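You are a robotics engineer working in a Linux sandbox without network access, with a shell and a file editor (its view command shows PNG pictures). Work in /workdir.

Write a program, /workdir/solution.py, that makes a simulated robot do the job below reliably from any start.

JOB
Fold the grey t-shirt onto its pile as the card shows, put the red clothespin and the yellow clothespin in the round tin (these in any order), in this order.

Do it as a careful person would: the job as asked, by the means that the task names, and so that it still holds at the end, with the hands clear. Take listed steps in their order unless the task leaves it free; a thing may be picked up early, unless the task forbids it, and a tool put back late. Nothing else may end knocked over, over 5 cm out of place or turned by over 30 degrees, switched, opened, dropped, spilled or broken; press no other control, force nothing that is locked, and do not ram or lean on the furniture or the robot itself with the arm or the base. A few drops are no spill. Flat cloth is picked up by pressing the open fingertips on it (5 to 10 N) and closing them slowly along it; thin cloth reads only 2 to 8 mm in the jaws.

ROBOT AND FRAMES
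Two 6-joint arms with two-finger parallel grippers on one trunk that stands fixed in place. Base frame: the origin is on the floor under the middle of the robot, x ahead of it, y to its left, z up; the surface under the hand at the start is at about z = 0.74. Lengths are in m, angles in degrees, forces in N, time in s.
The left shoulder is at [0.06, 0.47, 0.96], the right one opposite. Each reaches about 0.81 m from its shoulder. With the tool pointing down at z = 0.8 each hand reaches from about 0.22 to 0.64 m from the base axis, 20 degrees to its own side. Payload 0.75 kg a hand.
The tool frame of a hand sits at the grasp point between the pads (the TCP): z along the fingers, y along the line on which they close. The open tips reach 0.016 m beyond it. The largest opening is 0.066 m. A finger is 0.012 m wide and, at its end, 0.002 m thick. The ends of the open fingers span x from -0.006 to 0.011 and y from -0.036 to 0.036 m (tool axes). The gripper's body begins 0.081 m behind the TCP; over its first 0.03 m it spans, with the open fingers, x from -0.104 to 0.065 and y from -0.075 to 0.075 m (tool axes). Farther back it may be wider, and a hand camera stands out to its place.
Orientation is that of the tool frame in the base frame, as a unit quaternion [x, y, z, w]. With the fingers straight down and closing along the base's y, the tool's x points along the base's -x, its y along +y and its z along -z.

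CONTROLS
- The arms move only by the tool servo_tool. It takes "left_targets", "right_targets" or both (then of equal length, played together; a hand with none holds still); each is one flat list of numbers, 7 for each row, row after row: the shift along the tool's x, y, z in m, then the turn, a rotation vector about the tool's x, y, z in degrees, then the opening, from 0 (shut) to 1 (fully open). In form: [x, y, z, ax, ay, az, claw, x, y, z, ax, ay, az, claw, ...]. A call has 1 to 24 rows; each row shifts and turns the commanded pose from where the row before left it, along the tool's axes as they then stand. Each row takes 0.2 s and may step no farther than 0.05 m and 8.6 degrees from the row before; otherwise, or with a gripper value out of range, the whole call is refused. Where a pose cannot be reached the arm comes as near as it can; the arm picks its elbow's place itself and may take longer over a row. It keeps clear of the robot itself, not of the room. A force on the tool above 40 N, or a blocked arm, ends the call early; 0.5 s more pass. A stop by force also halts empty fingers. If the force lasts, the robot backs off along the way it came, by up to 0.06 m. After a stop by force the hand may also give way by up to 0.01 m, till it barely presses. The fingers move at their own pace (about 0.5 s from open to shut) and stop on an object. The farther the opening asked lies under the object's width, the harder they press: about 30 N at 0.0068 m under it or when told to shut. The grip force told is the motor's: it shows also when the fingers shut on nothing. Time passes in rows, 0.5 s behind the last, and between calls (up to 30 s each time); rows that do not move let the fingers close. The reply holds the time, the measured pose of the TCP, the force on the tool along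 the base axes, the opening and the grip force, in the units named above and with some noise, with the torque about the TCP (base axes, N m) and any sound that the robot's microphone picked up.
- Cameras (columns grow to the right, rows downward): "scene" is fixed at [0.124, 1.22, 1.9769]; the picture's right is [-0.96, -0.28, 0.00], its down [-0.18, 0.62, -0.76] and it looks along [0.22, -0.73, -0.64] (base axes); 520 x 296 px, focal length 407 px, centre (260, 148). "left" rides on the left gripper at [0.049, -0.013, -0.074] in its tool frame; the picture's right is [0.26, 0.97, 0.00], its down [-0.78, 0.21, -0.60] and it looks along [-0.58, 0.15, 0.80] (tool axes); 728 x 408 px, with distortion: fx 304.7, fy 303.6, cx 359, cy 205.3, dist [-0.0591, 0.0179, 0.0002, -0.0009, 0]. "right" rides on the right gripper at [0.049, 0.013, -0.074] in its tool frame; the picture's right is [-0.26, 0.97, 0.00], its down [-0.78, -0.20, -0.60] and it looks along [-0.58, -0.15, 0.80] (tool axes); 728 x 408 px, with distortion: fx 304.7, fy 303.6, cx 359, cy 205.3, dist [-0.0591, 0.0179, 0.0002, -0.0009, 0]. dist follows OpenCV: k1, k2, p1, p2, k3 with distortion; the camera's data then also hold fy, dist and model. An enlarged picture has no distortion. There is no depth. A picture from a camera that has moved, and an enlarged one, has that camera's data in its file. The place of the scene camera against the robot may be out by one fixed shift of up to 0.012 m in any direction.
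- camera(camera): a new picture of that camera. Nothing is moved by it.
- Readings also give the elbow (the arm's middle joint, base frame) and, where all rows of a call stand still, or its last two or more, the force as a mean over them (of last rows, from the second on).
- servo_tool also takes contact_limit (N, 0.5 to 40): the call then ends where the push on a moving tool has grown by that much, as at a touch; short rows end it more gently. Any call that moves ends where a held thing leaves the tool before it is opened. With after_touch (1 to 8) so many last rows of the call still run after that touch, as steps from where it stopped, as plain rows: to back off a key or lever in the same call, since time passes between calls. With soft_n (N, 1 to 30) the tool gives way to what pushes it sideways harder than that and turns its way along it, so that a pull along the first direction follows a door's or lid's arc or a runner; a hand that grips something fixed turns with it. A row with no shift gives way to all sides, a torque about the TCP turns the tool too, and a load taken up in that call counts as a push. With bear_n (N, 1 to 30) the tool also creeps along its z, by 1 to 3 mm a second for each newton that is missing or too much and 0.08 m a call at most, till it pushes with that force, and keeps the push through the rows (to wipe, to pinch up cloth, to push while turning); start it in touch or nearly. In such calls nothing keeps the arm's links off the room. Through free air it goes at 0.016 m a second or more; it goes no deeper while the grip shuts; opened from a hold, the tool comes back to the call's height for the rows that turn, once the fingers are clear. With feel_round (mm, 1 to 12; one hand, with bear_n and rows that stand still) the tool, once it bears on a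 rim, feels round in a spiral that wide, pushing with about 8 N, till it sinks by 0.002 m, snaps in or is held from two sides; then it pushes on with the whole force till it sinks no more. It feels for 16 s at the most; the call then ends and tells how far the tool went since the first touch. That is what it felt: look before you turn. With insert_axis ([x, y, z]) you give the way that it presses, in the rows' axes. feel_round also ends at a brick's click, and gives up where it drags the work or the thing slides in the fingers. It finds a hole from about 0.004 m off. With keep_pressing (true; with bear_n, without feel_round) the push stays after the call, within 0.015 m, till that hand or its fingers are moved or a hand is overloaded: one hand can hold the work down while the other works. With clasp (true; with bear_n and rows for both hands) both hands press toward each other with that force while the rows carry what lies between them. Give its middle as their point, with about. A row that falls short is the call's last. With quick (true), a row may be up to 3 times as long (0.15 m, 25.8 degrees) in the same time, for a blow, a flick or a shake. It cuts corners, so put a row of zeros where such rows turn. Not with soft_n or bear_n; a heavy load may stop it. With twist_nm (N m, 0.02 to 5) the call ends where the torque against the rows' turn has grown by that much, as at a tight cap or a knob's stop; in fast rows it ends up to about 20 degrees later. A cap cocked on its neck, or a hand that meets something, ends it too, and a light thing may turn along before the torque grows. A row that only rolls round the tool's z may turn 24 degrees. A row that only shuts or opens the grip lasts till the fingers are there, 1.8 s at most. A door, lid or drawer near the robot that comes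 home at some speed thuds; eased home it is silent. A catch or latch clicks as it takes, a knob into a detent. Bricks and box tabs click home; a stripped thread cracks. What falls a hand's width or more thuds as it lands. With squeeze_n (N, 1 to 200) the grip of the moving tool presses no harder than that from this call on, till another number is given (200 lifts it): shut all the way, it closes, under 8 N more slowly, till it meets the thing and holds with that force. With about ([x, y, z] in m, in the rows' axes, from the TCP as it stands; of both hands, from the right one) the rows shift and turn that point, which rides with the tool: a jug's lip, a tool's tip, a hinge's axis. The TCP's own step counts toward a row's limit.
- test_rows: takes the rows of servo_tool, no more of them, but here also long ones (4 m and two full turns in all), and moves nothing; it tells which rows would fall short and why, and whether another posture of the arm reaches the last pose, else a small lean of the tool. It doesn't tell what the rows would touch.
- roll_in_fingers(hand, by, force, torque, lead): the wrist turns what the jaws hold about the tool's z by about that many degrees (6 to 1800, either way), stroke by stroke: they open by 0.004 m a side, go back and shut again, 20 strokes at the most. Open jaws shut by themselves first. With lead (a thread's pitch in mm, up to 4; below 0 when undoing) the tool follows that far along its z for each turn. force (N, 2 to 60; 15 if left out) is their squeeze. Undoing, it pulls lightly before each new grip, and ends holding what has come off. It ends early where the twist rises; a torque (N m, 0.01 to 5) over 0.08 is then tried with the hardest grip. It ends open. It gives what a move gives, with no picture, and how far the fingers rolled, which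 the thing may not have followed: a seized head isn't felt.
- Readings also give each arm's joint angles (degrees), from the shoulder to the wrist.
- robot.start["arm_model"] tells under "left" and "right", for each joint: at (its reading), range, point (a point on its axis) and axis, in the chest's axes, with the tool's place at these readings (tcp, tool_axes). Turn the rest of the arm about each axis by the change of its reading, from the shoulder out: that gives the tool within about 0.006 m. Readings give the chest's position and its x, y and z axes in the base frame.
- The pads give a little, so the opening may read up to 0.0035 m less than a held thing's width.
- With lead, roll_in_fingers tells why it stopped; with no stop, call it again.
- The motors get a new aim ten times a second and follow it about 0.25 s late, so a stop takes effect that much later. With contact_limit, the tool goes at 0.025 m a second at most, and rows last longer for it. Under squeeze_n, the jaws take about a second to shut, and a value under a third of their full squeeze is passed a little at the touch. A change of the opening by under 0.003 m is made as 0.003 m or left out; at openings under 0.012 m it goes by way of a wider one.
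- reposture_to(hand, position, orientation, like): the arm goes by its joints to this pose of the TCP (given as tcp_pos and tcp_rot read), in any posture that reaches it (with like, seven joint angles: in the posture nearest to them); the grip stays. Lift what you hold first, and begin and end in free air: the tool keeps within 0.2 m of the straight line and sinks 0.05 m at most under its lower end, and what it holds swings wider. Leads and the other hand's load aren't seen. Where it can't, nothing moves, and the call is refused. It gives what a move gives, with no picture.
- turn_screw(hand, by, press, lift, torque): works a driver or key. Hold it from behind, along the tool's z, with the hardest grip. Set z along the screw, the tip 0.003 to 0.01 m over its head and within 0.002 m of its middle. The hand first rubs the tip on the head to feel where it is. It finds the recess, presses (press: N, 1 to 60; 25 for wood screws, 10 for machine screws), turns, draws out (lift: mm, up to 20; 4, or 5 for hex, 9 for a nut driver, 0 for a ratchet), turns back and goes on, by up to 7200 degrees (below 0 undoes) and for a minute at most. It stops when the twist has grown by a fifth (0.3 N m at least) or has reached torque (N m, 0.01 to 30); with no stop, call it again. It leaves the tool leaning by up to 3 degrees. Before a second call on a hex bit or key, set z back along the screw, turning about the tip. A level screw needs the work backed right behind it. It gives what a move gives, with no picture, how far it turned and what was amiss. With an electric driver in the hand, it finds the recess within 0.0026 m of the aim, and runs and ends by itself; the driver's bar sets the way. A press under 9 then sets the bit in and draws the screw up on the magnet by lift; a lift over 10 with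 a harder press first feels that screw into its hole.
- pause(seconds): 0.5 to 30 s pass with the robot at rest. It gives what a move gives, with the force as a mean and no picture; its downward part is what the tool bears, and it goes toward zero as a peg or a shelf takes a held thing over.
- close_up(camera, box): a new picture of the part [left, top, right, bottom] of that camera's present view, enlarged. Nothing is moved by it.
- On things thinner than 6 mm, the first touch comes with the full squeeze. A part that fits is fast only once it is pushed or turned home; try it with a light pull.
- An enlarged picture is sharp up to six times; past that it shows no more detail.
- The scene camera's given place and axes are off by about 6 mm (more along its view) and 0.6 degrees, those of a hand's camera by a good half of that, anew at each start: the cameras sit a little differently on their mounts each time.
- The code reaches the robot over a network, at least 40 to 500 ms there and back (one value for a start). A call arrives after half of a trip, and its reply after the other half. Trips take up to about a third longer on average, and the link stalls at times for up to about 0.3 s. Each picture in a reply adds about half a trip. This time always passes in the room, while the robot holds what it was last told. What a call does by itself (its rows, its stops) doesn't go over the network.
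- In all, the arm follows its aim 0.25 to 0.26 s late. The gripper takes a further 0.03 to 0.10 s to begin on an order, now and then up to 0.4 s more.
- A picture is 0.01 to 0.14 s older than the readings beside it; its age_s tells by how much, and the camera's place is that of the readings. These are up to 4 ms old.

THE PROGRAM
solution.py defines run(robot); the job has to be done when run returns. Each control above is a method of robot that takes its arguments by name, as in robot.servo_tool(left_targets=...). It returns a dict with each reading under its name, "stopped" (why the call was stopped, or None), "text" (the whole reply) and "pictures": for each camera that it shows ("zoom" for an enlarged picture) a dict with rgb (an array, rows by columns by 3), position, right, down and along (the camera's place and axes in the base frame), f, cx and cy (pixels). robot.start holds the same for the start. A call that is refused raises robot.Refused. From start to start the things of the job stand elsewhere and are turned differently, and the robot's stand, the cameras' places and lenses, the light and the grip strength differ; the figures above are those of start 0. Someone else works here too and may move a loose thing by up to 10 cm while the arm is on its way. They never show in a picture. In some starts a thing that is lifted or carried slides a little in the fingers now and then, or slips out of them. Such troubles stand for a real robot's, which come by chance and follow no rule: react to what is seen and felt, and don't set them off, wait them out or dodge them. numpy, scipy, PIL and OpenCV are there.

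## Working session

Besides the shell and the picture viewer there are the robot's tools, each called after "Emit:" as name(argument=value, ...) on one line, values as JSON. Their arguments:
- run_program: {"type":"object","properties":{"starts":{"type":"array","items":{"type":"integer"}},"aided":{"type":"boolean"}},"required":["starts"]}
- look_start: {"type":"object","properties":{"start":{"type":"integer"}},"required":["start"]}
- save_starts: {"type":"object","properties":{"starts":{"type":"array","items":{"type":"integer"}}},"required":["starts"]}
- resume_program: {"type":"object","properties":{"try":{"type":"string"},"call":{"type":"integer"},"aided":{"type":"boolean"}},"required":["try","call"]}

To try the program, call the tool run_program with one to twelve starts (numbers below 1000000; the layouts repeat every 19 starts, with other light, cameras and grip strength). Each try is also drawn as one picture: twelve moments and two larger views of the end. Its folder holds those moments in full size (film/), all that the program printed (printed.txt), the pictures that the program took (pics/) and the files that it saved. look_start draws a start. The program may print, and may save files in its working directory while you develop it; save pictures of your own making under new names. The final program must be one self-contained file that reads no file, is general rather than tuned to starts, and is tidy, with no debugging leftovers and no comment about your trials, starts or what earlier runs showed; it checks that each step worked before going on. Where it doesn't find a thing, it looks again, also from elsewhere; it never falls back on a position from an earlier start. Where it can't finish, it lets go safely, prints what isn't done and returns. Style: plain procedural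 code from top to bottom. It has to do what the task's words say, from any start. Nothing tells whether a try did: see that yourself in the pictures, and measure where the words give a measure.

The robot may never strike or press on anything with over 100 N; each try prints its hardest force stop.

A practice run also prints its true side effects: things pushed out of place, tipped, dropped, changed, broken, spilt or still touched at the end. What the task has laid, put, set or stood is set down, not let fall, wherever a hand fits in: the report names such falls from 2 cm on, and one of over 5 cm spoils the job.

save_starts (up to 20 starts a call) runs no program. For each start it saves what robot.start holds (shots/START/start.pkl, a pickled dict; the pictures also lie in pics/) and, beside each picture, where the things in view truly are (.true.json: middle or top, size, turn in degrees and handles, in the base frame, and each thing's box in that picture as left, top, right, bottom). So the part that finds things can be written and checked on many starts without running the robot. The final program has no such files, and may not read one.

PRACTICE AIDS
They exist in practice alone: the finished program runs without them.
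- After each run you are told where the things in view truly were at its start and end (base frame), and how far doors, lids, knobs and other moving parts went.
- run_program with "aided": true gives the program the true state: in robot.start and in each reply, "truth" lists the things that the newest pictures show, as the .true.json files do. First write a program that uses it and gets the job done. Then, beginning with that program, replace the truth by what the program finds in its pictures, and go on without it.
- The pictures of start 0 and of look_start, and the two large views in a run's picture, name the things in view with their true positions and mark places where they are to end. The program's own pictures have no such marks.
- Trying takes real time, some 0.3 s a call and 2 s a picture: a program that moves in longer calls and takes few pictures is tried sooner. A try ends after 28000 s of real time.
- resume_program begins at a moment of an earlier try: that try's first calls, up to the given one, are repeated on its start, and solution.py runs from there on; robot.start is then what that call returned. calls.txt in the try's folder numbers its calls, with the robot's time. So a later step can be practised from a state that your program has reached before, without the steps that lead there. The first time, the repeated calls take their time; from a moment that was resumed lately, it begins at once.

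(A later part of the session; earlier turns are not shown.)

View /workdir/v/a.png

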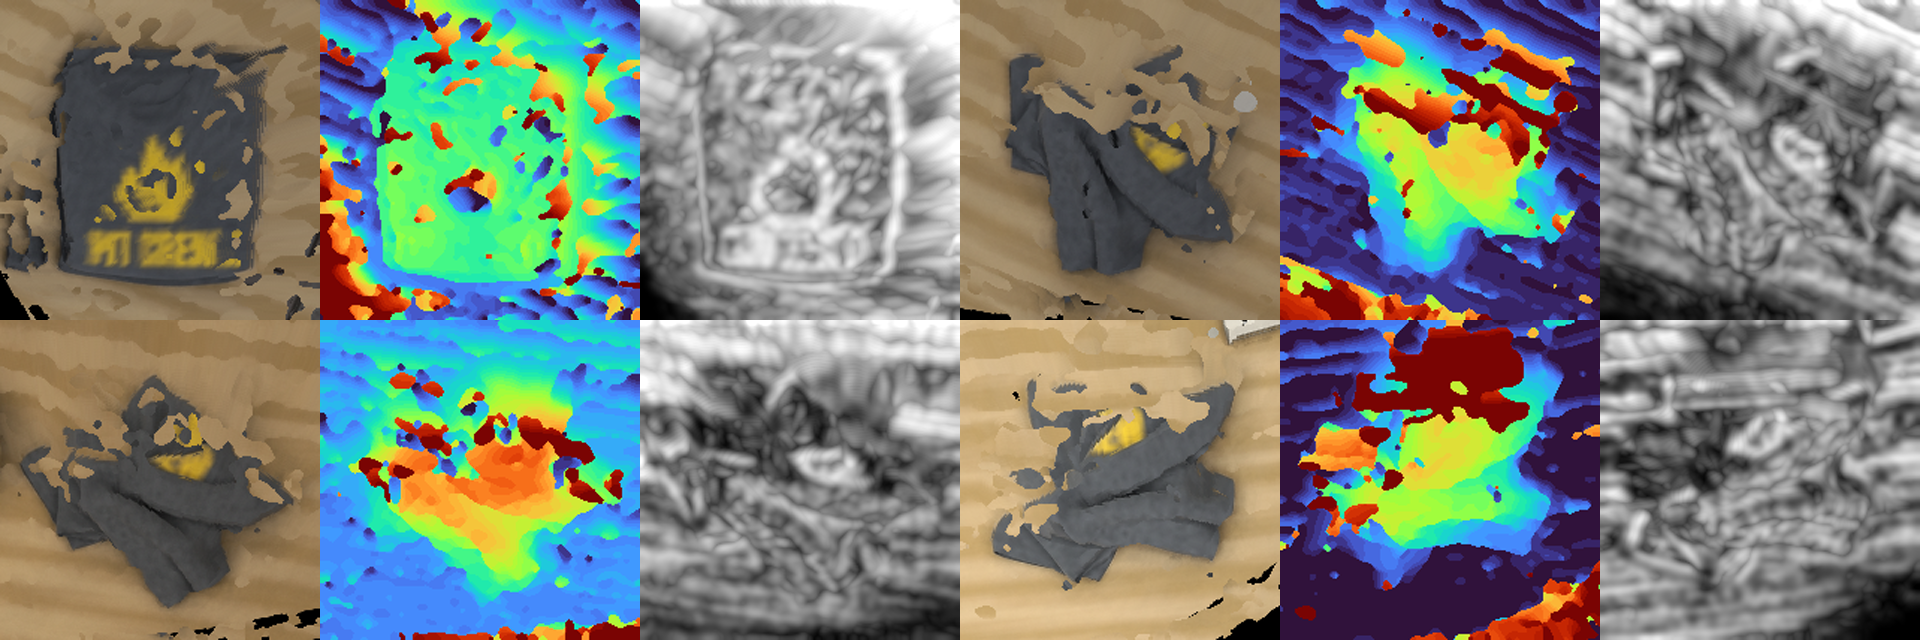

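```bash
cd /workdir && wc -l src/*.py dev/*.py && cat src/a_core.py
```

```text
   360 src/a_core.py
   308 src/b_see.py
   231 src/c_things.py
   130 src/d_cloth.py
   289 src/e_shirt.py
    23 src/f_run.py
   176 dev/base.py
    18 dev/big.py
    15 dev/big2.py
    29 dev/cal1.py
    36 dev/cal2.py
    46 dev/cal3.py
    63 dev/cal4.py
    22 dev/cal5.py
    31 dev/cal6.py
    26 dev/dbg.py
     8 dev/exp1.py
    83 dev/exp2.py
    36 dev/exp3.py
    44 dev/fake.py
    21 dev/fake2.py
     7 dev/fk2.py
    18 dev/fk3.py
    29 dev/fr.py
    17 dev/ld.py
    10 dev/mkres.py
    15 dev/mont.py
    32 dev/ov.py
    25 dev/ov2.py
    34 dev/ov3.py
    18 dev/ov4.py
    16 dev/pinerr.py
    15 dev/res.py
    13 dev/seq.py
    21 dev/sheet.py
    39 dev/st1.py
     1 dev/states.py
     6 dev/sv.py
    18 dev/t_fit.py
    13 dev/t_fit2.py
    11 dev/t_map.py
    15 dev/t_off.py
    20 dev/t_park.py
     8 dev/t_tin.py
    11 dev/tl.py
    13 dev/var1.py
    23 dev/vis.py
   109 dev/wrap.py
    18 dev/x_air.py
    19 dev/x_stereo.py
  2589 total
import itertools
import re

import cv2
import numpy as np
from scipy.spatial import cKDTree
from scipy.spatial.transform import Rotation

HANDS = ("left", "right")
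SIDE = {"left": 1, "right": -1}
SHOULDER = {"left": np.array([0.06, 0.47, 0.96]), "right": np.array([0.06, -0.47, 0.96])}
TABLE = 0.74
UP = np.array([0.0, 0.0, 1.0])

# What is known during one run: the robot, its last reply, the aims of the hands, the map.
S = {}


# ---------------------------------------------------------------- small geometry

def vec(*values):
    return np.array(values, float)


def at(xy, z):
    return vec(xy[0], xy[1], z)


def length(v):
    return float(np.linalg.norm(v))


def unit(v):
    return np.asarray(v, float) / max(length(v), 1e-9)


def heading(v):
    return float(np.degrees(np.arctan2(v[1], v[0])))


def toward(degrees):
    return vec(np.cos(np.radians(degrees)), np.sin(np.radians(degrees)))


def across(v):
    return vec(-v[1], v[0])


def wrap(degrees, period=360):
    return (degrees + period / 2) % period - period / 2


def spin(axis, degrees):
    """Rotation about the x, y or z axis (0, 1, 2)."""
    c, s = np.cos(np.radians(degrees)), np.sin(np.radians(degrees))
    j, k = (axis + 1) % 3, (axis + 2) % 3
    R = np.eye(3)
    R[j, j], R[j, k], R[k, j], R[k, k] = c, -s, s, c
    return R


def tipped(R, degrees, azimuth):
    """R with a downward tool leaned so that its fingers point more toward the azimuth."""
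    return spin(2, azimuth) @ spin(1, -degrees) @ spin(2, -azimuth) @ R


def tool(closing, lean=0.0, azimuth=0.0):
    """Tool pointing down, closing along the given heading, then leaned toward the azimuth."""
    return tipped(spin(2, closing - 90) @ np.diag([-1.0, 1.0, -1.0]), lean, azimuth)


def turn_between(R1, R2):
    return Rotation.from_matrix(R1.T @ R2).as_rotvec(degrees=True)


# ---------------------------------------------------------------- the arms

UPPER_ARM, FOREARM, HAND = vec(0.06, 0.0, 0.3), 0.3, 0.2
FLANGE = np.array([[0.0, 0.0, 1.0], [0.0, 1.0, 0.0], [-1.0, 0.0, 0.0]])
MIRROR = vec(-1, 1, 1, -1, 1, -1)
LOWEST_JOINTS = vec(-150, -85, 22, -110, 8, -170)
HIGHEST_JOINTS = vec(150, 68.5, 165, 110, 123, 170)


def chain(hand, q):
    """Elbow, wrist, TCP and tool axes for waist, shoulder, elbow, roll, pitch and roll angles."""
    R = spin(2, q[0])
    elbow = SHOULDER[hand] + R @ spin(1, q[1]) @ UPPER_ARM
    R = R @ spin(1, q[1] + q[2] - 90)
    wrist = elbow + FOREARM * R[:, 0]
    R = R @ spin(0, q[3]) @ spin(1, q[4])
    return elbow, wrist, wrist + HAND * R[:, 0], R @ spin(0, q[5]) @ FLANGE


def pose_of(hand, q):
    return chain(hand, q)[2:]


def joints_for(hand, p, R):
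    """Joint angles of the elbow-up posture for a pose, or None beyond the arm's length."""
    w = p - HAND * R[:, 2] - SHOULDER[hand]
    d, a, b = length(w), length(UPPER_ARM), FOREARM
    if not 0.02 < d < a + b - 1e-4:
        return None
    crank = np.arctan2(UPPER_ARM[0], UPPER_ARM[2])
    shoulder = np.arctan2(length(w[:2]), w[2]) - np.arccos((a * a + d * d - b * b) / (2 * a * d)) - crank
    elbow = np.pi - np.arccos((a * a + b * b - d * d) / (2 * a * b)) + crank
    M = (spin(2, heading(w)) @ spin(1, np.degrees(shoulder + elbow) - 90)).T @ R @ FLANGE.T
    return np.degrees([np.arctan2(w[1], w[0]), shoulder, elbow, np.arctan2(M[1, 0], -M[2, 0]),
                       np.arccos(np.clip(M[0, 0], -1, 1)), np.arctan2(M[0, 1], M[0, 2])])


def read_joints(hand, reply):
    q = np.delete(reply[hand + "_joint angles"], 2)
    return q * MIRROR if hand == "left" else q


def reaches(hand, p, R):
    q = joints_for(hand, p, R)
    if q is None:
        return False
    q = q - S["errors"][hand][:6]
    return bool(np.all(q >= LOWEST_JOINTS) and np.all(q <= HIGHEST_JOINTS))


def clears_stand(p, R):
    """Whether the gripper's body stays off the robot's own stand."""
    x, _, z = p - 0.11 * R[:, 2]
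    return p[0] > 0.21 and x > 0.255 - 0.65 * (z - 0.87)


def other(hand):
    return HANDS[hand == "left"]


def bearing(hand, p):
    return heading(np.asarray(p[:2]) - SHOULDER[hand][:2])


def within_reach(hand, p, R):
    """The pose itself, or else with the least outward lean, or else drawn in toward the shoulder."""
    inward = unit(SHOULDER[hand] + 0.1 * UP - p)
    for short in np.arange(0, 0.3, 0.004):
        for lean in range(0, 100, 1 if short == 0 else 3):
            pose = p + short * inward, tipped(R, lean, bearing(hand, p))
            if pose[0][2] + (0.07 if pose[1][2, 2] > -0.62 else 1) < TABLE + 0.14:
                break
            if reaches(hand, *pose):
                return pose
    return None


def where(hand):
    """The true pose of the TCP: the readings, corrected by the calibration."""
    reply = S["reply"]
    read = np.array(reply[hand + "_tcp_pos"]), Rotation.from_quat(reply[hand + "_tcp_rot"]).as_matrix()
    q = read_joints(hand, reply)
    (p0, R0), (p1, R1) = pose_of(hand, q), pose_of(hand, q + S["errors"][hand][:6])
    return read[0] + p1 - p0, R1 @ R0.T @ read[1]


def fingertips(p, R):
    return p + R @ vec(0.0025, 0, 0.016)


def tcp_for(tips, R):
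    return tips - R @ vec(0.0025, 0, 0.016)


def call(name, **arguments):
    reply = getattr(S["robot"], name)(**arguments)
    if "left_tcp_pos" in reply:
        S["reply"] = reply
    return reply


def take_stock(hand):
    """Go on from where the hand is measured to be."""
    reply = S["reply"]
    S["sent"][hand] = np.array(reply[hand + "_tcp_pos"]), Rotation.from_quat(reply[hand + "_tcp_rot"]).as_matrix()
    S["aim"][hand] = (*where(hand), S["aim"][hand][2])


def turning(hand, start, end, count):
    """The tool's axes between two poses: a small turn is made directly, a large one as the joints go."""
    q0, q1 = joints_for(hand, *start[:2]), joints_for(hand, *end[:2])
    turn, shares = turn_between(start[1], end[1]), np.linspace(0, 1, count + 1)
    if q0 is None or q1 is None or (length(turn) < 45 and np.abs(q1 - q0).max() < 150):
        return start[1] @ Rotation.from_rotvec(np.outer(shares, turn), degrees=True).as_matrix()
    return [pose_of(hand, q0 + f * (q1 - q0))[1] for f in shares]


def plan_leg(hand, start, end, count):
    """Poses along a straight line."""
    poses = []
    for f, R in zip(np.arange(1, count + 1) / count, turning(hand, start, end, count)[1:]):
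        pose = within_reach(hand, start[0] + f * (end[0] - start[0]), R) or (poses[-1] if poses else start)[:2]
        poses.append((*pose, start[2] + f * (end[2] - start[2])))
    return poses


def as_sent(hand, pose):
    q = joints_for(hand, *pose[:2])
    return pose[:2] if q is None else pose_of(hand, q - S["errors"][hand][:6])


def move(*way, tries=3):
    """Move through waypoints {hand: (position, axes, opening)}; None keeps a value.

    A waypoint may also give "rows" (at least so many) or "step" (m per row at most).
    Returns False if the robot ended the move early. High over the table, where the joints' friction
    alone can pass for a push, the move is taken up again after a stop.
    """
    hands = [h for h in HANDS if any(h in w for w in way)]
    if not hands:
        return True
    aim, sent = dict(S["aim"]), dict(S["sent"])
    rows = []
    for n, w in enumerate(way):
        ends, count = {}, w.get("rows", 1)
        for h in hands:
            p, R, grip = [old if new is None else new for old, new in zip(aim[h], w.get(h, (None,) * 3))]
            ends[h] = (*(within_reach(h, p, R) or aim[h][:2]), grip)
            axes = turning(h, aim[h], ends[h], 6)
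            count = max(count, length(ends[h][0] - aim[h][0]) / w.get("step", 0.046),
                        6 * max(length(turn_between(a, b)) for a, b in zip(axes, axes[1:])) / 8.2)
        for poses in zip(*[plan_leg(h, aim[h], ends[h], int(np.ceil(count - 1e-6))) for h in hands]):
            goal = {h: as_sent(h, pose) for h, pose in zip(hands, poses)}
            shift = {h: goal[h][0] - sent[h][0] for h in hands}
            turn = {h: turn_between(sent[h][1], goal[h][1]) for h in hands}
            parts = int(max(max(length(shift[h]) / 0.0495, length(turn[h]) / 8.55) for h in hands)) + 1
            for _ in range(parts):
                row = {"waypoint": n}
                for h, pose in zip(hands, poses):
                    p, R = sent[h]
                    sent[h] = p + shift[h] / parts, R @ Rotation.from_rotvec(turn[h] / parts, degrees=True).as_matrix()
                    row[h] = [*(R.T @ shift[h] / parts), *(turn[h] / parts), np.clip(pose[2], 0, 1)], sent[h], pose
                rows.append(row)
        aim.update(ends)
    for batch in np.array_split(rows, -(-len(rows) // 24)):
        targets = {h + "_targets": [float(v) for row in batch for v in row[h][0]] for h in hands}
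        reply = call("servo_tool", **targets)
        for h in hands:
            _, S["sent"][h], S["aim"][h] = batch[-1][h]
        if reply["stopped"] or "out of reach" in reply["text"]:
            for h in hands:
                take_stock(h)
            pushed = re.match(r"stopped in row (\d+).*force", reply["stopped"] or "")
            if pushed and tries > 1 and all(S["aim"][h][0][2] > TABLE + 0.2 for h in hands):
                return move(*way[batch[min(int(pushed[1]), len(batch)) - 1]["waypoint"]:], tries=tries - 1)
            return False
    return True


def lag(hand):
    """How far the hand has come to rest short of its aim."""
    return S["aim"][hand][0] - where(hand)[0]


def posture(hand, q, grip=1.0):
    """Waypoint for joint angles that are given for the left arm."""
    return (*pose_of(hand, vec(*q) * (1 if hand == "left" else MIRROR)), grip)


# ---------------------------------------------------------------- cameras

# The open fingers in a picture of the left hand's camera; the right one sees them mirrored.
FINGERS = ([(0, 85), (290, 80), (292, 140), (157, 408), (0, 408)],
           [(425, 175), (450, 130), (660, 226), (728, 236), (728, 408), (460, 408)])
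# Likely size of each error: six joint offsets (degrees), the camera's turn (degrees) and shift (m).
ERROR_SIZE = vec(1.5, 1.0, 1.0, 3, 3, 3, 0.3, 0.3, 0.3, 0.0025, 0.0025, 0.0025)


def photograph(hand):
    picture = call("camera", camera=hand)["pictures"][hand]
    clear = np.zeros(picture["rgb"].shape[:2], np.uint8)
    clear[3:-3, 3:-3] = 1
    cv2.fillPoly(clear, [np.array(finger) for finger in FINGERS], 0)
    return {"hand": hand, "picture": picture, "joints": read_joints(hand, S["reply"]),
            "clear": clear if hand == "left" else clear[:, ::-1].copy(), "other": where(other(hand))}


def camera_pose(view, errors):
    """True place and axes (as columns: right, down, along) of the camera that took a view."""
    picture, hand, q = view["picture"], view["hand"], view["joints"]
    (p0, R0), (p1, R1) = pose_of(hand, q), pose_of(hand, q + errors[:6])
    axes = R1 @ R0.T @ np.array([picture["right"], picture["down"], picture["along"]]).T
    axes = axes @ spin(0, errors[6]) @ spin(1, errors[7]) @ spin(2, errors[8])
    return p1 + R1 @ R0.T @ (np.array(picture["position"]) - p0) + axes @ errors[9:12], axes


def pixels_of(view, points):
    """Where points of the base frame show in a view, and the camera's place."""
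    picture = view["picture"]
    place, axes = camera_pose(view, S["errors"][view["hand"]])
    d = (points - place) @ axes
    x, y = np.moveaxis(d[..., :2] / np.maximum(d[..., 2:], 1e-3), -1, 0)
    r2 = np.minimum(x * x + y * y, 3.0)
    k1, k2, p1, p2, k3 = picture["dist"]
    gain = 1 + r2 * (k1 + r2 * (k2 + r2 * k3))
    u = picture["cx"] + picture["f"] * (x * gain + 2 * p1 * x * y + p2 * (r2 + 2 * x * x))
    v = picture["cy"] + picture["fy"] * (y * gain + 2 * p2 * x * y + p1 * (r2 + 2 * y * y))
    return np.where((r2 < 3.0)[..., None], np.stack([u, v], -1) - 0.5, -1e4).astype(np.float32), place


def features(view):
    """Rays (in the camera's axes) and descriptors of the distinctive spots of a view."""
    picture = view["picture"]
    grey = cv2.cvtColor(picture["rgb"], cv2.COLOR_RGB2GRAY)
    spots, marks = cv2.SIFT_create(1200, contrastThreshold=0.015).detectAndCompute(grey, view["clear"])
    if len(spots) < 3:
        return np.zeros((3, 3)), np.zeros((3, 128), np.float32)
    K = np.array([[picture["f"], 0, picture["cx"]], [0, picture["fy"], picture["cy"]], [0, 0, 1]])
    flat = cv2.undistortPoints(np.array([[s.pt] for s in spots]) + 0.25, K, vec(*picture["dist"]))[:, 0]
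    rays = np.c_[flat, np.ones(len(flat))]
    return rays / np.linalg.norm(rays, axis=1)[:, None], np.sqrt(marks / marks.sum(1, keepdims=True))


def calibrate(views):
    """Find the joint and camera errors for which the rays to the same spots meet. Returns how many do."""
    found = [features(view) for view in views]
    pairs = []
    for i, j in itertools.combinations(range(len(views)), 2):
        alike = found[i][1] @ found[j][1].T
        best = alike.argmax(1)
        second, first = np.sqrt(np.maximum(2 - 2 * np.sort(alike, 1)[:, -2:], 0)).T
        for n in np.flatnonzero((first < 0.75 * second) & (alike.argmax(0)[best] == np.arange(len(best)))):
            pairs.append([i, j, *found[i][0][n], *found[j][0][best[n]]])
    if len(pairs) < 50:
        return 0
    pairs = np.array(pairs)
    i, j = pairs[:, :2].astype(int).T

    def misses(x):
        errors = dict(zip(HANDS, x.reshape(2, -1) * ERROR_SIZE))
        places, axes = map(np.array, zip(*[camera_pose(view, errors[view["hand"]]) for view in views]))
        a, b = np.einsum("nij,nj->ni", axes[i], pairs[:, 2:5]), np.einsum("nij,nj->ni", axes[j], pairs[:, 5:8])
        base = places[j] - places[i]
        spread = (np.cross(a, base) ** 2).sum(1) + (np.cross(b, base) ** 2).sum(1)
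        return views[0]["picture"]["f"] * (np.cross(a, b) * base).sum(1) / np.sqrt(spread + 1e-12)

    x = np.zeros(2 * len(ERROR_SIZE))
    for scale in (25, 20, 15, 12, 8, 6, 4, 3, 2, 1.5, 1, 1, 0.8, 0.8, 0.8):
        miss = misses(x)
        slope = np.array([misses(x + 1e-4 * e) - miss for e in np.eye(len(x))]).T / 1e-4
        weight = 1 / (scale * (1 + (miss / scale) ** 2)) ** 2
        x -= np.linalg.solve(slope.T @ (slope * weight[:, None]) + np.eye(len(x)), slope.T @ (weight * miss) + x)
    S["errors"] = dict(zip(HANDS, x.reshape(2, -1) * ERROR_SIZE))
    for hand in HANDS:
        q = joints_for(hand, *S["sent"][hand])
        S["aim"][hand] = (*pose_of(hand, q + S["errors"][hand][:6]), S["aim"][hand][2])
    return int(np.sum(np.abs(misses(x)) < 1.5))


def begin(robot):
    S.clear()
    S.update(robot=robot, reply=robot.start, sent={}, closing={}, axes={}, aim={h: (None, None, 1.0) for h in HANDS},
             errors={h: np.zeros(len(ERROR_SIZE)) for h in HANDS})
    for hand in HANDS:
        take_stock(hand)
```

```bash
cd /workdir && cat src/b_see.py
```

```text
# ---------------------------------------------------------------- looking at the table

# Postures of the left arm (the right one mirrors them) for the first look round.
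SURVEY = [(-42, 27, 73, 0, 82, 0), (-40, 15, 85, 10, 70, 40), (-40, -1, 66, 24, 112, 39),
          (-36, -24, 74, -24, 112, -29), (-30, 0, 100, -35, 75, -60), (-15, 6, 43, -55, 107, -100),
          (20, -22, 60, -25, 110, -90), (0, -17, 31, 0, 98, -160), (-32, 1, 33, -9, 90, -160),
          (-28, -4, 42, -48, 112, -101)]
OVERVIEW = SURVEY[-1]
ASIDE = (10, *OVERVIEW[1:])
TIN_RADIUS, TIN_RIM = 0.055, TABLE + 0.05
PINS = ("red", "yellow")
SIZE = {"tin": TIN_RADIUS, "red": 0.037, "yellow": 0.037}
GRIPPER = np.array([*itertools.product((-0.11, 0.08), (-0.08, 0.08), (-0.07, -0.2)), (0, 0, 0.016)])
# Charts are top views: rows run along x, columns along y.
CELL = 0.002
CORNER = vec(0.1, -0.9)
GRID = np.stack(np.meshgrid(np.arange(0.1, 0.9, CELL), np.arange(-0.9, 0.64, CELL), indexing="ij"), -1)


def cell_of(xy):
    """Column and row of points, as OpenCV wants them."""
    return np.round((np.asarray(xy)[..., :2] - CORNER) / CELL).astype(np.int32)[..., ::-1]


def disc(radius):
    size = 2 * int(round(radius / CELL)) + 1
    return cv2.getStructuringElement(cv2.MORPH_ELLIPSE, (size, size))


def grown(mask, margin):
    """The mask widened by a margin, or narrowed by a negative one."""
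    change = cv2.dilate if margin > 0 else cv2.erode
    return change(mask.astype(np.uint8), disc(abs(margin))) > 0


def blobs(mask):
    """The connected parts of a mask, largest first."""
    count, labels, stats, _ = cv2.connectedComponentsWithStats(mask.astype(np.uint8))
    return [labels == n for n in sorted(range(1, count), key=lambda n: -stats[n, 4])[:12]]


def area(mask):
    return mask.sum() * CELL * CELL


def filled(mask):
    outlines, _ = cv2.findContours(mask.astype(np.uint8), cv2.RETR_EXTERNAL, cv2.CHAIN_APPROX_NONE)
    return cv2.drawContours(np.zeros(mask.shape, np.uint8), outlines, -1, 1, -1) > 0


def outline(mask):
    outlines, _ = cv2.findContours(mask.astype(np.uint8), cv2.RETR_EXTERNAL, cv2.CHAIN_APPROX_NONE)
    return CORNER + CELL * max(outlines, key=len)[:, 0, ::-1]


def patch(corners):
    return cv2.fillPoly(np.zeros(GRID.shape[:2], np.uint8), [cell_of(corners)], 1) > 0


def spot_of(xy, radius):
    return np.linalg.norm(GRID - xy, axis=2) < radius


def clearance(mask):
    """For each spot, how far it is from the mask."""
    return CELL * cv2.distanceTransform((~mask).astype(np.uint8), cv2.DIST_L2, 5)


def value_at(image, xy):
    column, row = np.moveaxis(cell_of(xy), -1, 0)
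    return image[row.clip(0, image.shape[0] - 1), column.clip(0, image.shape[1] - 1)]


def hidden_by_hand(view, place, z):
    """The part of the level z that the other hand hides from a camera above it."""
    p, R = view["other"]
    corners = p + GRIPPER @ R.T
    if corners[:, 2].max() > place[2] - 0.1:
        return np.zeros(GRID.shape[:2], bool)
    shadow = place + (corners - place) * (place[2] - z) / (place[2] - corners[:, 2:])
    return patch(cv2.convexHull(shadow[:, :2].astype(np.float32))[:, 0])


def chart(view, z):
    """A view laid onto the level z: its colours against the wood's, what it covers, how steeply."""
    points = np.dstack([GRID, np.full(GRID.shape[:2], z)])
    pixels, place = pixels_of(view, points)
    rgb = cv2.GaussianBlur(view["picture"]["rgb"].astype(np.float32), (0, 0), 0.6) + 3
    rgb = cv2.remap(rgb, pixels, None, cv2.INTER_LINEAR, borderValue=(3, 3, 3))
    seen = (cv2.remap(view["clear"], pixels, None, cv2.INTER_NEAREST) > 0) & ~hidden_by_hand(view, place, z)
    slant = np.linalg.norm(GRID - place[:2], axis=2) / (place[2] - z)
    if "wood" not in view:
        warm = seen & (rgb[..., 0] > 1.3 * rgb[..., 2]) & (rgb[..., 0] > 90) & S.get("table", GRID[..., 0] > 0.25)
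        view["wood"] = np.median(rgb[warm], axis=0) if warm.sum() > 500 else vec(180, 150, 106)
    red, green, blue = np.moveaxis(np.log(rgb / view["wood"]), -1, 0)
    return {"seen": seen & (slant < 2.2), "slant": slant, "rgb": rgb, "light": green, "warm": red - blue,
            "yellow": (green - blue > 0.42) & (red - green < 0.17) & (green > -1.0),
            "red": (red - green > 0.45) & (red > -1.4)}


def merged(charts):
    """Each spot as the steepest view of it shows it."""
    best = np.argmin([np.where(c["seen"], c["slant"], 9) for c in charts], axis=0)
    rows, columns = np.indices(best.shape)
    return {key: np.array([c[key] for c in charts])[best, rows, columns] for key in charts[0]}


def is_wood(c):
    return c["seen"] & (c["warm"] > -0.27) & (c["light"] > -1.0) & ~c["yellow"] & ~c["red"]


def views_from(q, hands=HANDS):
    move({h: posture(h, q) for h in hands}, {"rows": 2})
    return [photograph(h) for h in hands]


def look(hands=HANDS):
    return views_from(OVERVIEW, hands)


def watching(hand, xy, distance):
    """Waypoint from which the hand's camera sees a place on the table as steeply as it can."""
    azimuth = bearing(hand, xy)
    for lean in range(-10, 70, 4):
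        R = tool(azimuth + 90, lean, azimuth)
        p = at(xy, TABLE) - R @ (distance * vec(-0.34, 0, 0.94) + vec(0.049, 0, -0.074))
        if reaches(hand, p, R):
            break
    return p, R, 1.0


def look_at(hand, xy, distance):
    p, R, grip = watching(hand, xy, distance)
    move({hand: (p, R, grip)}, {"rows": 2})
    return [photograph(hand)]


def wood_share(views, z):
    """For each spot of the level z, the share of the views in which it shows wood (-1 if unseen)."""
    charts = [chart(view, z) for view in views]
    seen = np.sum([c["seen"] for c in charts], axis=0)
    return np.where(seen > 0, np.sum([is_wood(c) for c in charts], axis=0) / np.maximum(seen, 1), -1)


def find_pin(views, colour):
    """Middle and heading of a clothespin that lies on the table, from the steepest view of it."""
    found, free = [], grown(S["table"], 0.02) & ~grown(S["pile"]["mask"], 0.016)
    for view in views:
        c = chart(view, TABLE + 0.007)
        for blob in blobs(grown(grown(c[colour] & c["seen"] & free, 0.004), -0.004)):
            points = GRID[blob]
            if len(points) < 50:
                break
            along = np.linalg.svd(points - points.mean(0), full_matrices=False)[2]
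            low, high = (points @ along.T).min(0), (points @ along.T).max(0)
            ring = grown(blob, 0.016) & ~grown(blob, 0.008)
            if 0.055 < high[0] - low[0] < 0.09 and high[1] - low[1] < 0.035 and c["seen"][ring].all() \
                    and is_wood(c)[ring].mean() > 0.5:
                found.append((c["slant"][blob].mean(), (low + high) / 2 @ along, heading(along[0])))
    return min(found, key=lambda f: f[0])[1:] if found else None


def find_tin(views):
    """Middle of the tin: at the height of its rim it is a disc of metal with wood all round."""
    share = wood_share(views, TIN_RIM)
    metal, wood = ((share >= 0) & (share < 0.4)).astype(np.float32), (share > 0.4).astype(np.float32)
    steps = np.arange(-36, 37) * CELL
    radius = np.hypot(*np.meshgrid(steps, steps))

    def mean_over(image, inner, outer):
        ring = ((radius >= inner) & (radius <= outer)).astype(np.float32)
        return cv2.filter2D(image.astype(np.float32), -1, ring / ring.sum())

    score = (mean_over(metal, 0, 0.04) + mean_over(metal, 0.04, TIN_RADIUS - 0.002)
             + mean_over(wood, TIN_RADIUS + 0.002, 0.07)) * (S["table"] & ~S["tall"] & ~S["pile"]["mask"])
    return GRID[score > score.max() - 0.01].mean(0) if score.max() > 2.6 else None


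def find_thing(views, name):
    """Middle and heading of the tin or a clothespin, or None."""
    if name in PINS:
        return find_pin(views, name)
    middle = find_tin(views)
    return None if middle is None else (middle, 0.0)


def find_pile(views):
    """Footprint of the pile and the way its collars point; the print lies at the end away from them."""
    share = wood_share(views, TABLE + 0.03)
    c = merged([chart(view, TABLE + 0.035) for view in views])
    solid = (((share >= 0) & (share < 0.35) & (c["light"] < -0.2)) | grown(c["yellow"], 0.004)) & S["table"]
    solid = filled(grown(grown(solid, 0.004), -0.004))
    best = None
    for core in blobs(grown(solid, -0.04)):
        blob = grown(core, 0.056) & solid
        _, size, angle = cv2.minAreaRect(GRID[blob].astype(np.float32))
        mark = blob & c["yellow"]
        square = area(blob) / (size[0] * size[1])
        if 0.03 < area(blob) < 0.08 and area(mark) > 0.002 and (best is None or square > best[0]):
            middle = GRID[blob].mean(0)
            rough = heading(middle - GRID[mark].mean(0))
            best = square, {"mask": blob, "middle": middle, "collar": toward(rough + wrap(angle - rough, 90))}
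    return best[1] if best and best[0] > 0.8 else None


def map_table(views):
    """Note the table's edges and what stands on it for good. Returns False if the pile isn't found."""
    share = wood_share(views, TABLE)
    top = blobs(grown(share > 0.85, -0.012))[0]
    x, y = GRID[..., 0], GRID[..., 1]
    S["near"] = np.percentile(np.where(top, x, 9).min(0)[top.any(0)], 30) - 0.012
    S["left"] = np.percentile(np.where(top, y, -9).max(1)[top.any(1)], 60) + 0.012
    S["right"] = np.percentile(np.where(top, y, 9).min(1)[top.any(1)], 25) - 0.012
    S["table"] = (x > S["near"]) & (y < S["left"]) & (y > S["right"])
    S["pile"] = find_pile(views)
    if S["pile"] is None:
        return False
    c = merged([chart(view, TABLE) for view in views])
    solid = S["table"] & (share >= 0) & (share < 0.3) & ~c["yellow"] & ~c["red"]
    white = grown(grown(solid & (c["light"] > -0.15), 0.008), -0.02)
    S["tall"] = np.any([grown(blob, 0.02) for blob in blobs(white) if GRID[blob][:, 0].max() > 0.7] + [x > 9], axis=0)
    # The shirt is laid out with the middle of its near edge here and its collar to the left.
    S["spot"] = vec(max(0.285, S["near"] + 0.027), min(0.06, S["left"] - 0.275))
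    return True


def find_shirt(views, z=TABLE + 0.004):
    """Mask of the shirt that is being worked on, and of its print; None if it isn't seen."""
    c = merged([chart(view, z) for view in views])
    free = S["table"] & ~S["tall"] & ~grown(S["pile"]["mask"], 0.012)
    for name, (middle, _) in S["things"].items():
        free &= ~spot_of(middle, SIZE[name] + 0.012)
    cloth = c["seen"] & free & (((c["warm"] < -0.27) & (c["light"] < 0.1)) | c["yellow"])
    parts = blobs(grown(grown(filled(grown(grown(cloth, 0.004), -0.004)), -0.006), 0.006))
    if not parts or area(parts[0]) < 0.008:
        return None
    return {"mask": parts[0], "print": grown(parts[0], -0.006) & c["yellow"], "chart": c}


def see_shirt(*hands):
    """Look at the shirt with these hands' cameras."""
    move({h: posture(h, OVERVIEW) for h in hands}, {"rows": 1})
    return find_shirt([photograph(h) for h in hands])


# The outline of a flat t-shirt: so far to the right of its middle line, so far up from its hem.
SLEEVE_TIP, HEM_CORNER = (0.272, 0.36), (0.173, 0.0)
TOP_EDGE = [(0.0, 0.457), (0.035, 0.462), (0.057, 0.475), (0.16, 0.431), SLEEVE_TIP, (0.212, 0.27)]
HALF = np.array([*TOP_EDGE, (0.174, 0.282), HEM_CORNER])
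PATTERN = np.vstack([HALF, HALF[:0:-1] * (-1, 1)])


def on_pattern(fit, points):
    """Where points of the pattern lie on the table."""
    return fit["hem"] + np.asarray(points) @ np.array([-across(fit["up"]), fit["up"]])


def fit_pattern(shirt, collars, beyond):
    """Match the pattern to the part of the shirt beyond an x, with its collar toward one of the headings.

    Gives the middle of the hem, the way up to the collar, and the mean gap between the outlines.
    """
    valid = shirt["chart"]["seen"] & (GRID[..., 0] > beyond)
    weight = (valid * (2 * shirt["mask"] - 1)).astype(np.float32)[::2, 200::2]
    fits = []
    for collar in collars:
        up = toward(collar)
        corners = on_pattern({"hem": -0.23 * up, "up": up}, PATTERN)[:, ::-1] / (2 * CELL) + 75
        stencil = cv2.fillPoly(np.zeros((151, 151), np.uint8), [np.round(8 * corners).astype(np.int32)], 1, shift=3)
        score = cv2.filter2D(weight, -1, stencil.astype(np.float32), borderType=cv2.BORDER_CONSTANT)
        _, best, _, (column, row) = cv2.minMaxLoc(score)
        fits.append((best, collar, GRID[::2, 200::2][row, column] - 0.23 * up))
    best, collar, hem = max(fits, key=lambda fit: fit[0])
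    edge = CELL * max(value_at(valid, outline(shirt["mask"])).sum(), 1)
    return {"hem": hem, "up": toward(collar), "gap": (np.sum(weight > 0) - best) * (2 * CELL) ** 2 / edge, "edge": edge}


def fit_part(shirt, fit, corners):
    """Refine a match for the part of the pattern's outline that runs through these corners."""
    points = np.vstack([np.linspace(a, b, int(length(vec(*b) - a) / 0.005)) for a, b in zip(corners, corners[1:])])
    edge, fit = cKDTree(outline(shirt["mask"])), dict(fit)
    for _ in range(80):
        placed = on_pattern(fit, points)
        misses, nearest = edge.query(placed)
        weight = 1 / (0.004 + misses)
        a, b = (np.average(p, 0, weight) for p in (placed, edge.data[nearest]))
        H = (weight[:, None] * (placed - a)).T @ (edge.data[nearest] - b)
        R = spin(2, heading((H[0, 0] + H[1, 1], H[0, 1] - H[1, 0])))[:2, :2]
        fit.update(hem=b + R @ (fit["hem"] - a), up=R @ fit["up"], gap=np.percentile(misses, 90))
    return fit


def survey():
    """Look all round, calibrate arms and cameras, and find everything. Returns what is missing."""
    views = []
    for postures in (SURVEY, SURVEY[-2::-1]):
        views += [view for q in postures for view in views_from(q)]
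        calibrate(views[-2 * len(SURVEY):])
        missing = ["pile"]
        if map_table(views):
            found = {name: find_thing(views[4:], name) for name in SIZE}
            S["things"] = {name: place for name, place in found.items() if place is not None}
            heap = find_shirt(views[-4:])
            S["heap"] = heap and heap["mask"]
            missing = [name for name in SIZE if found[name] is None] + ["shirt"] * (heap is None)
        if not missing:
            break
    return missing
```

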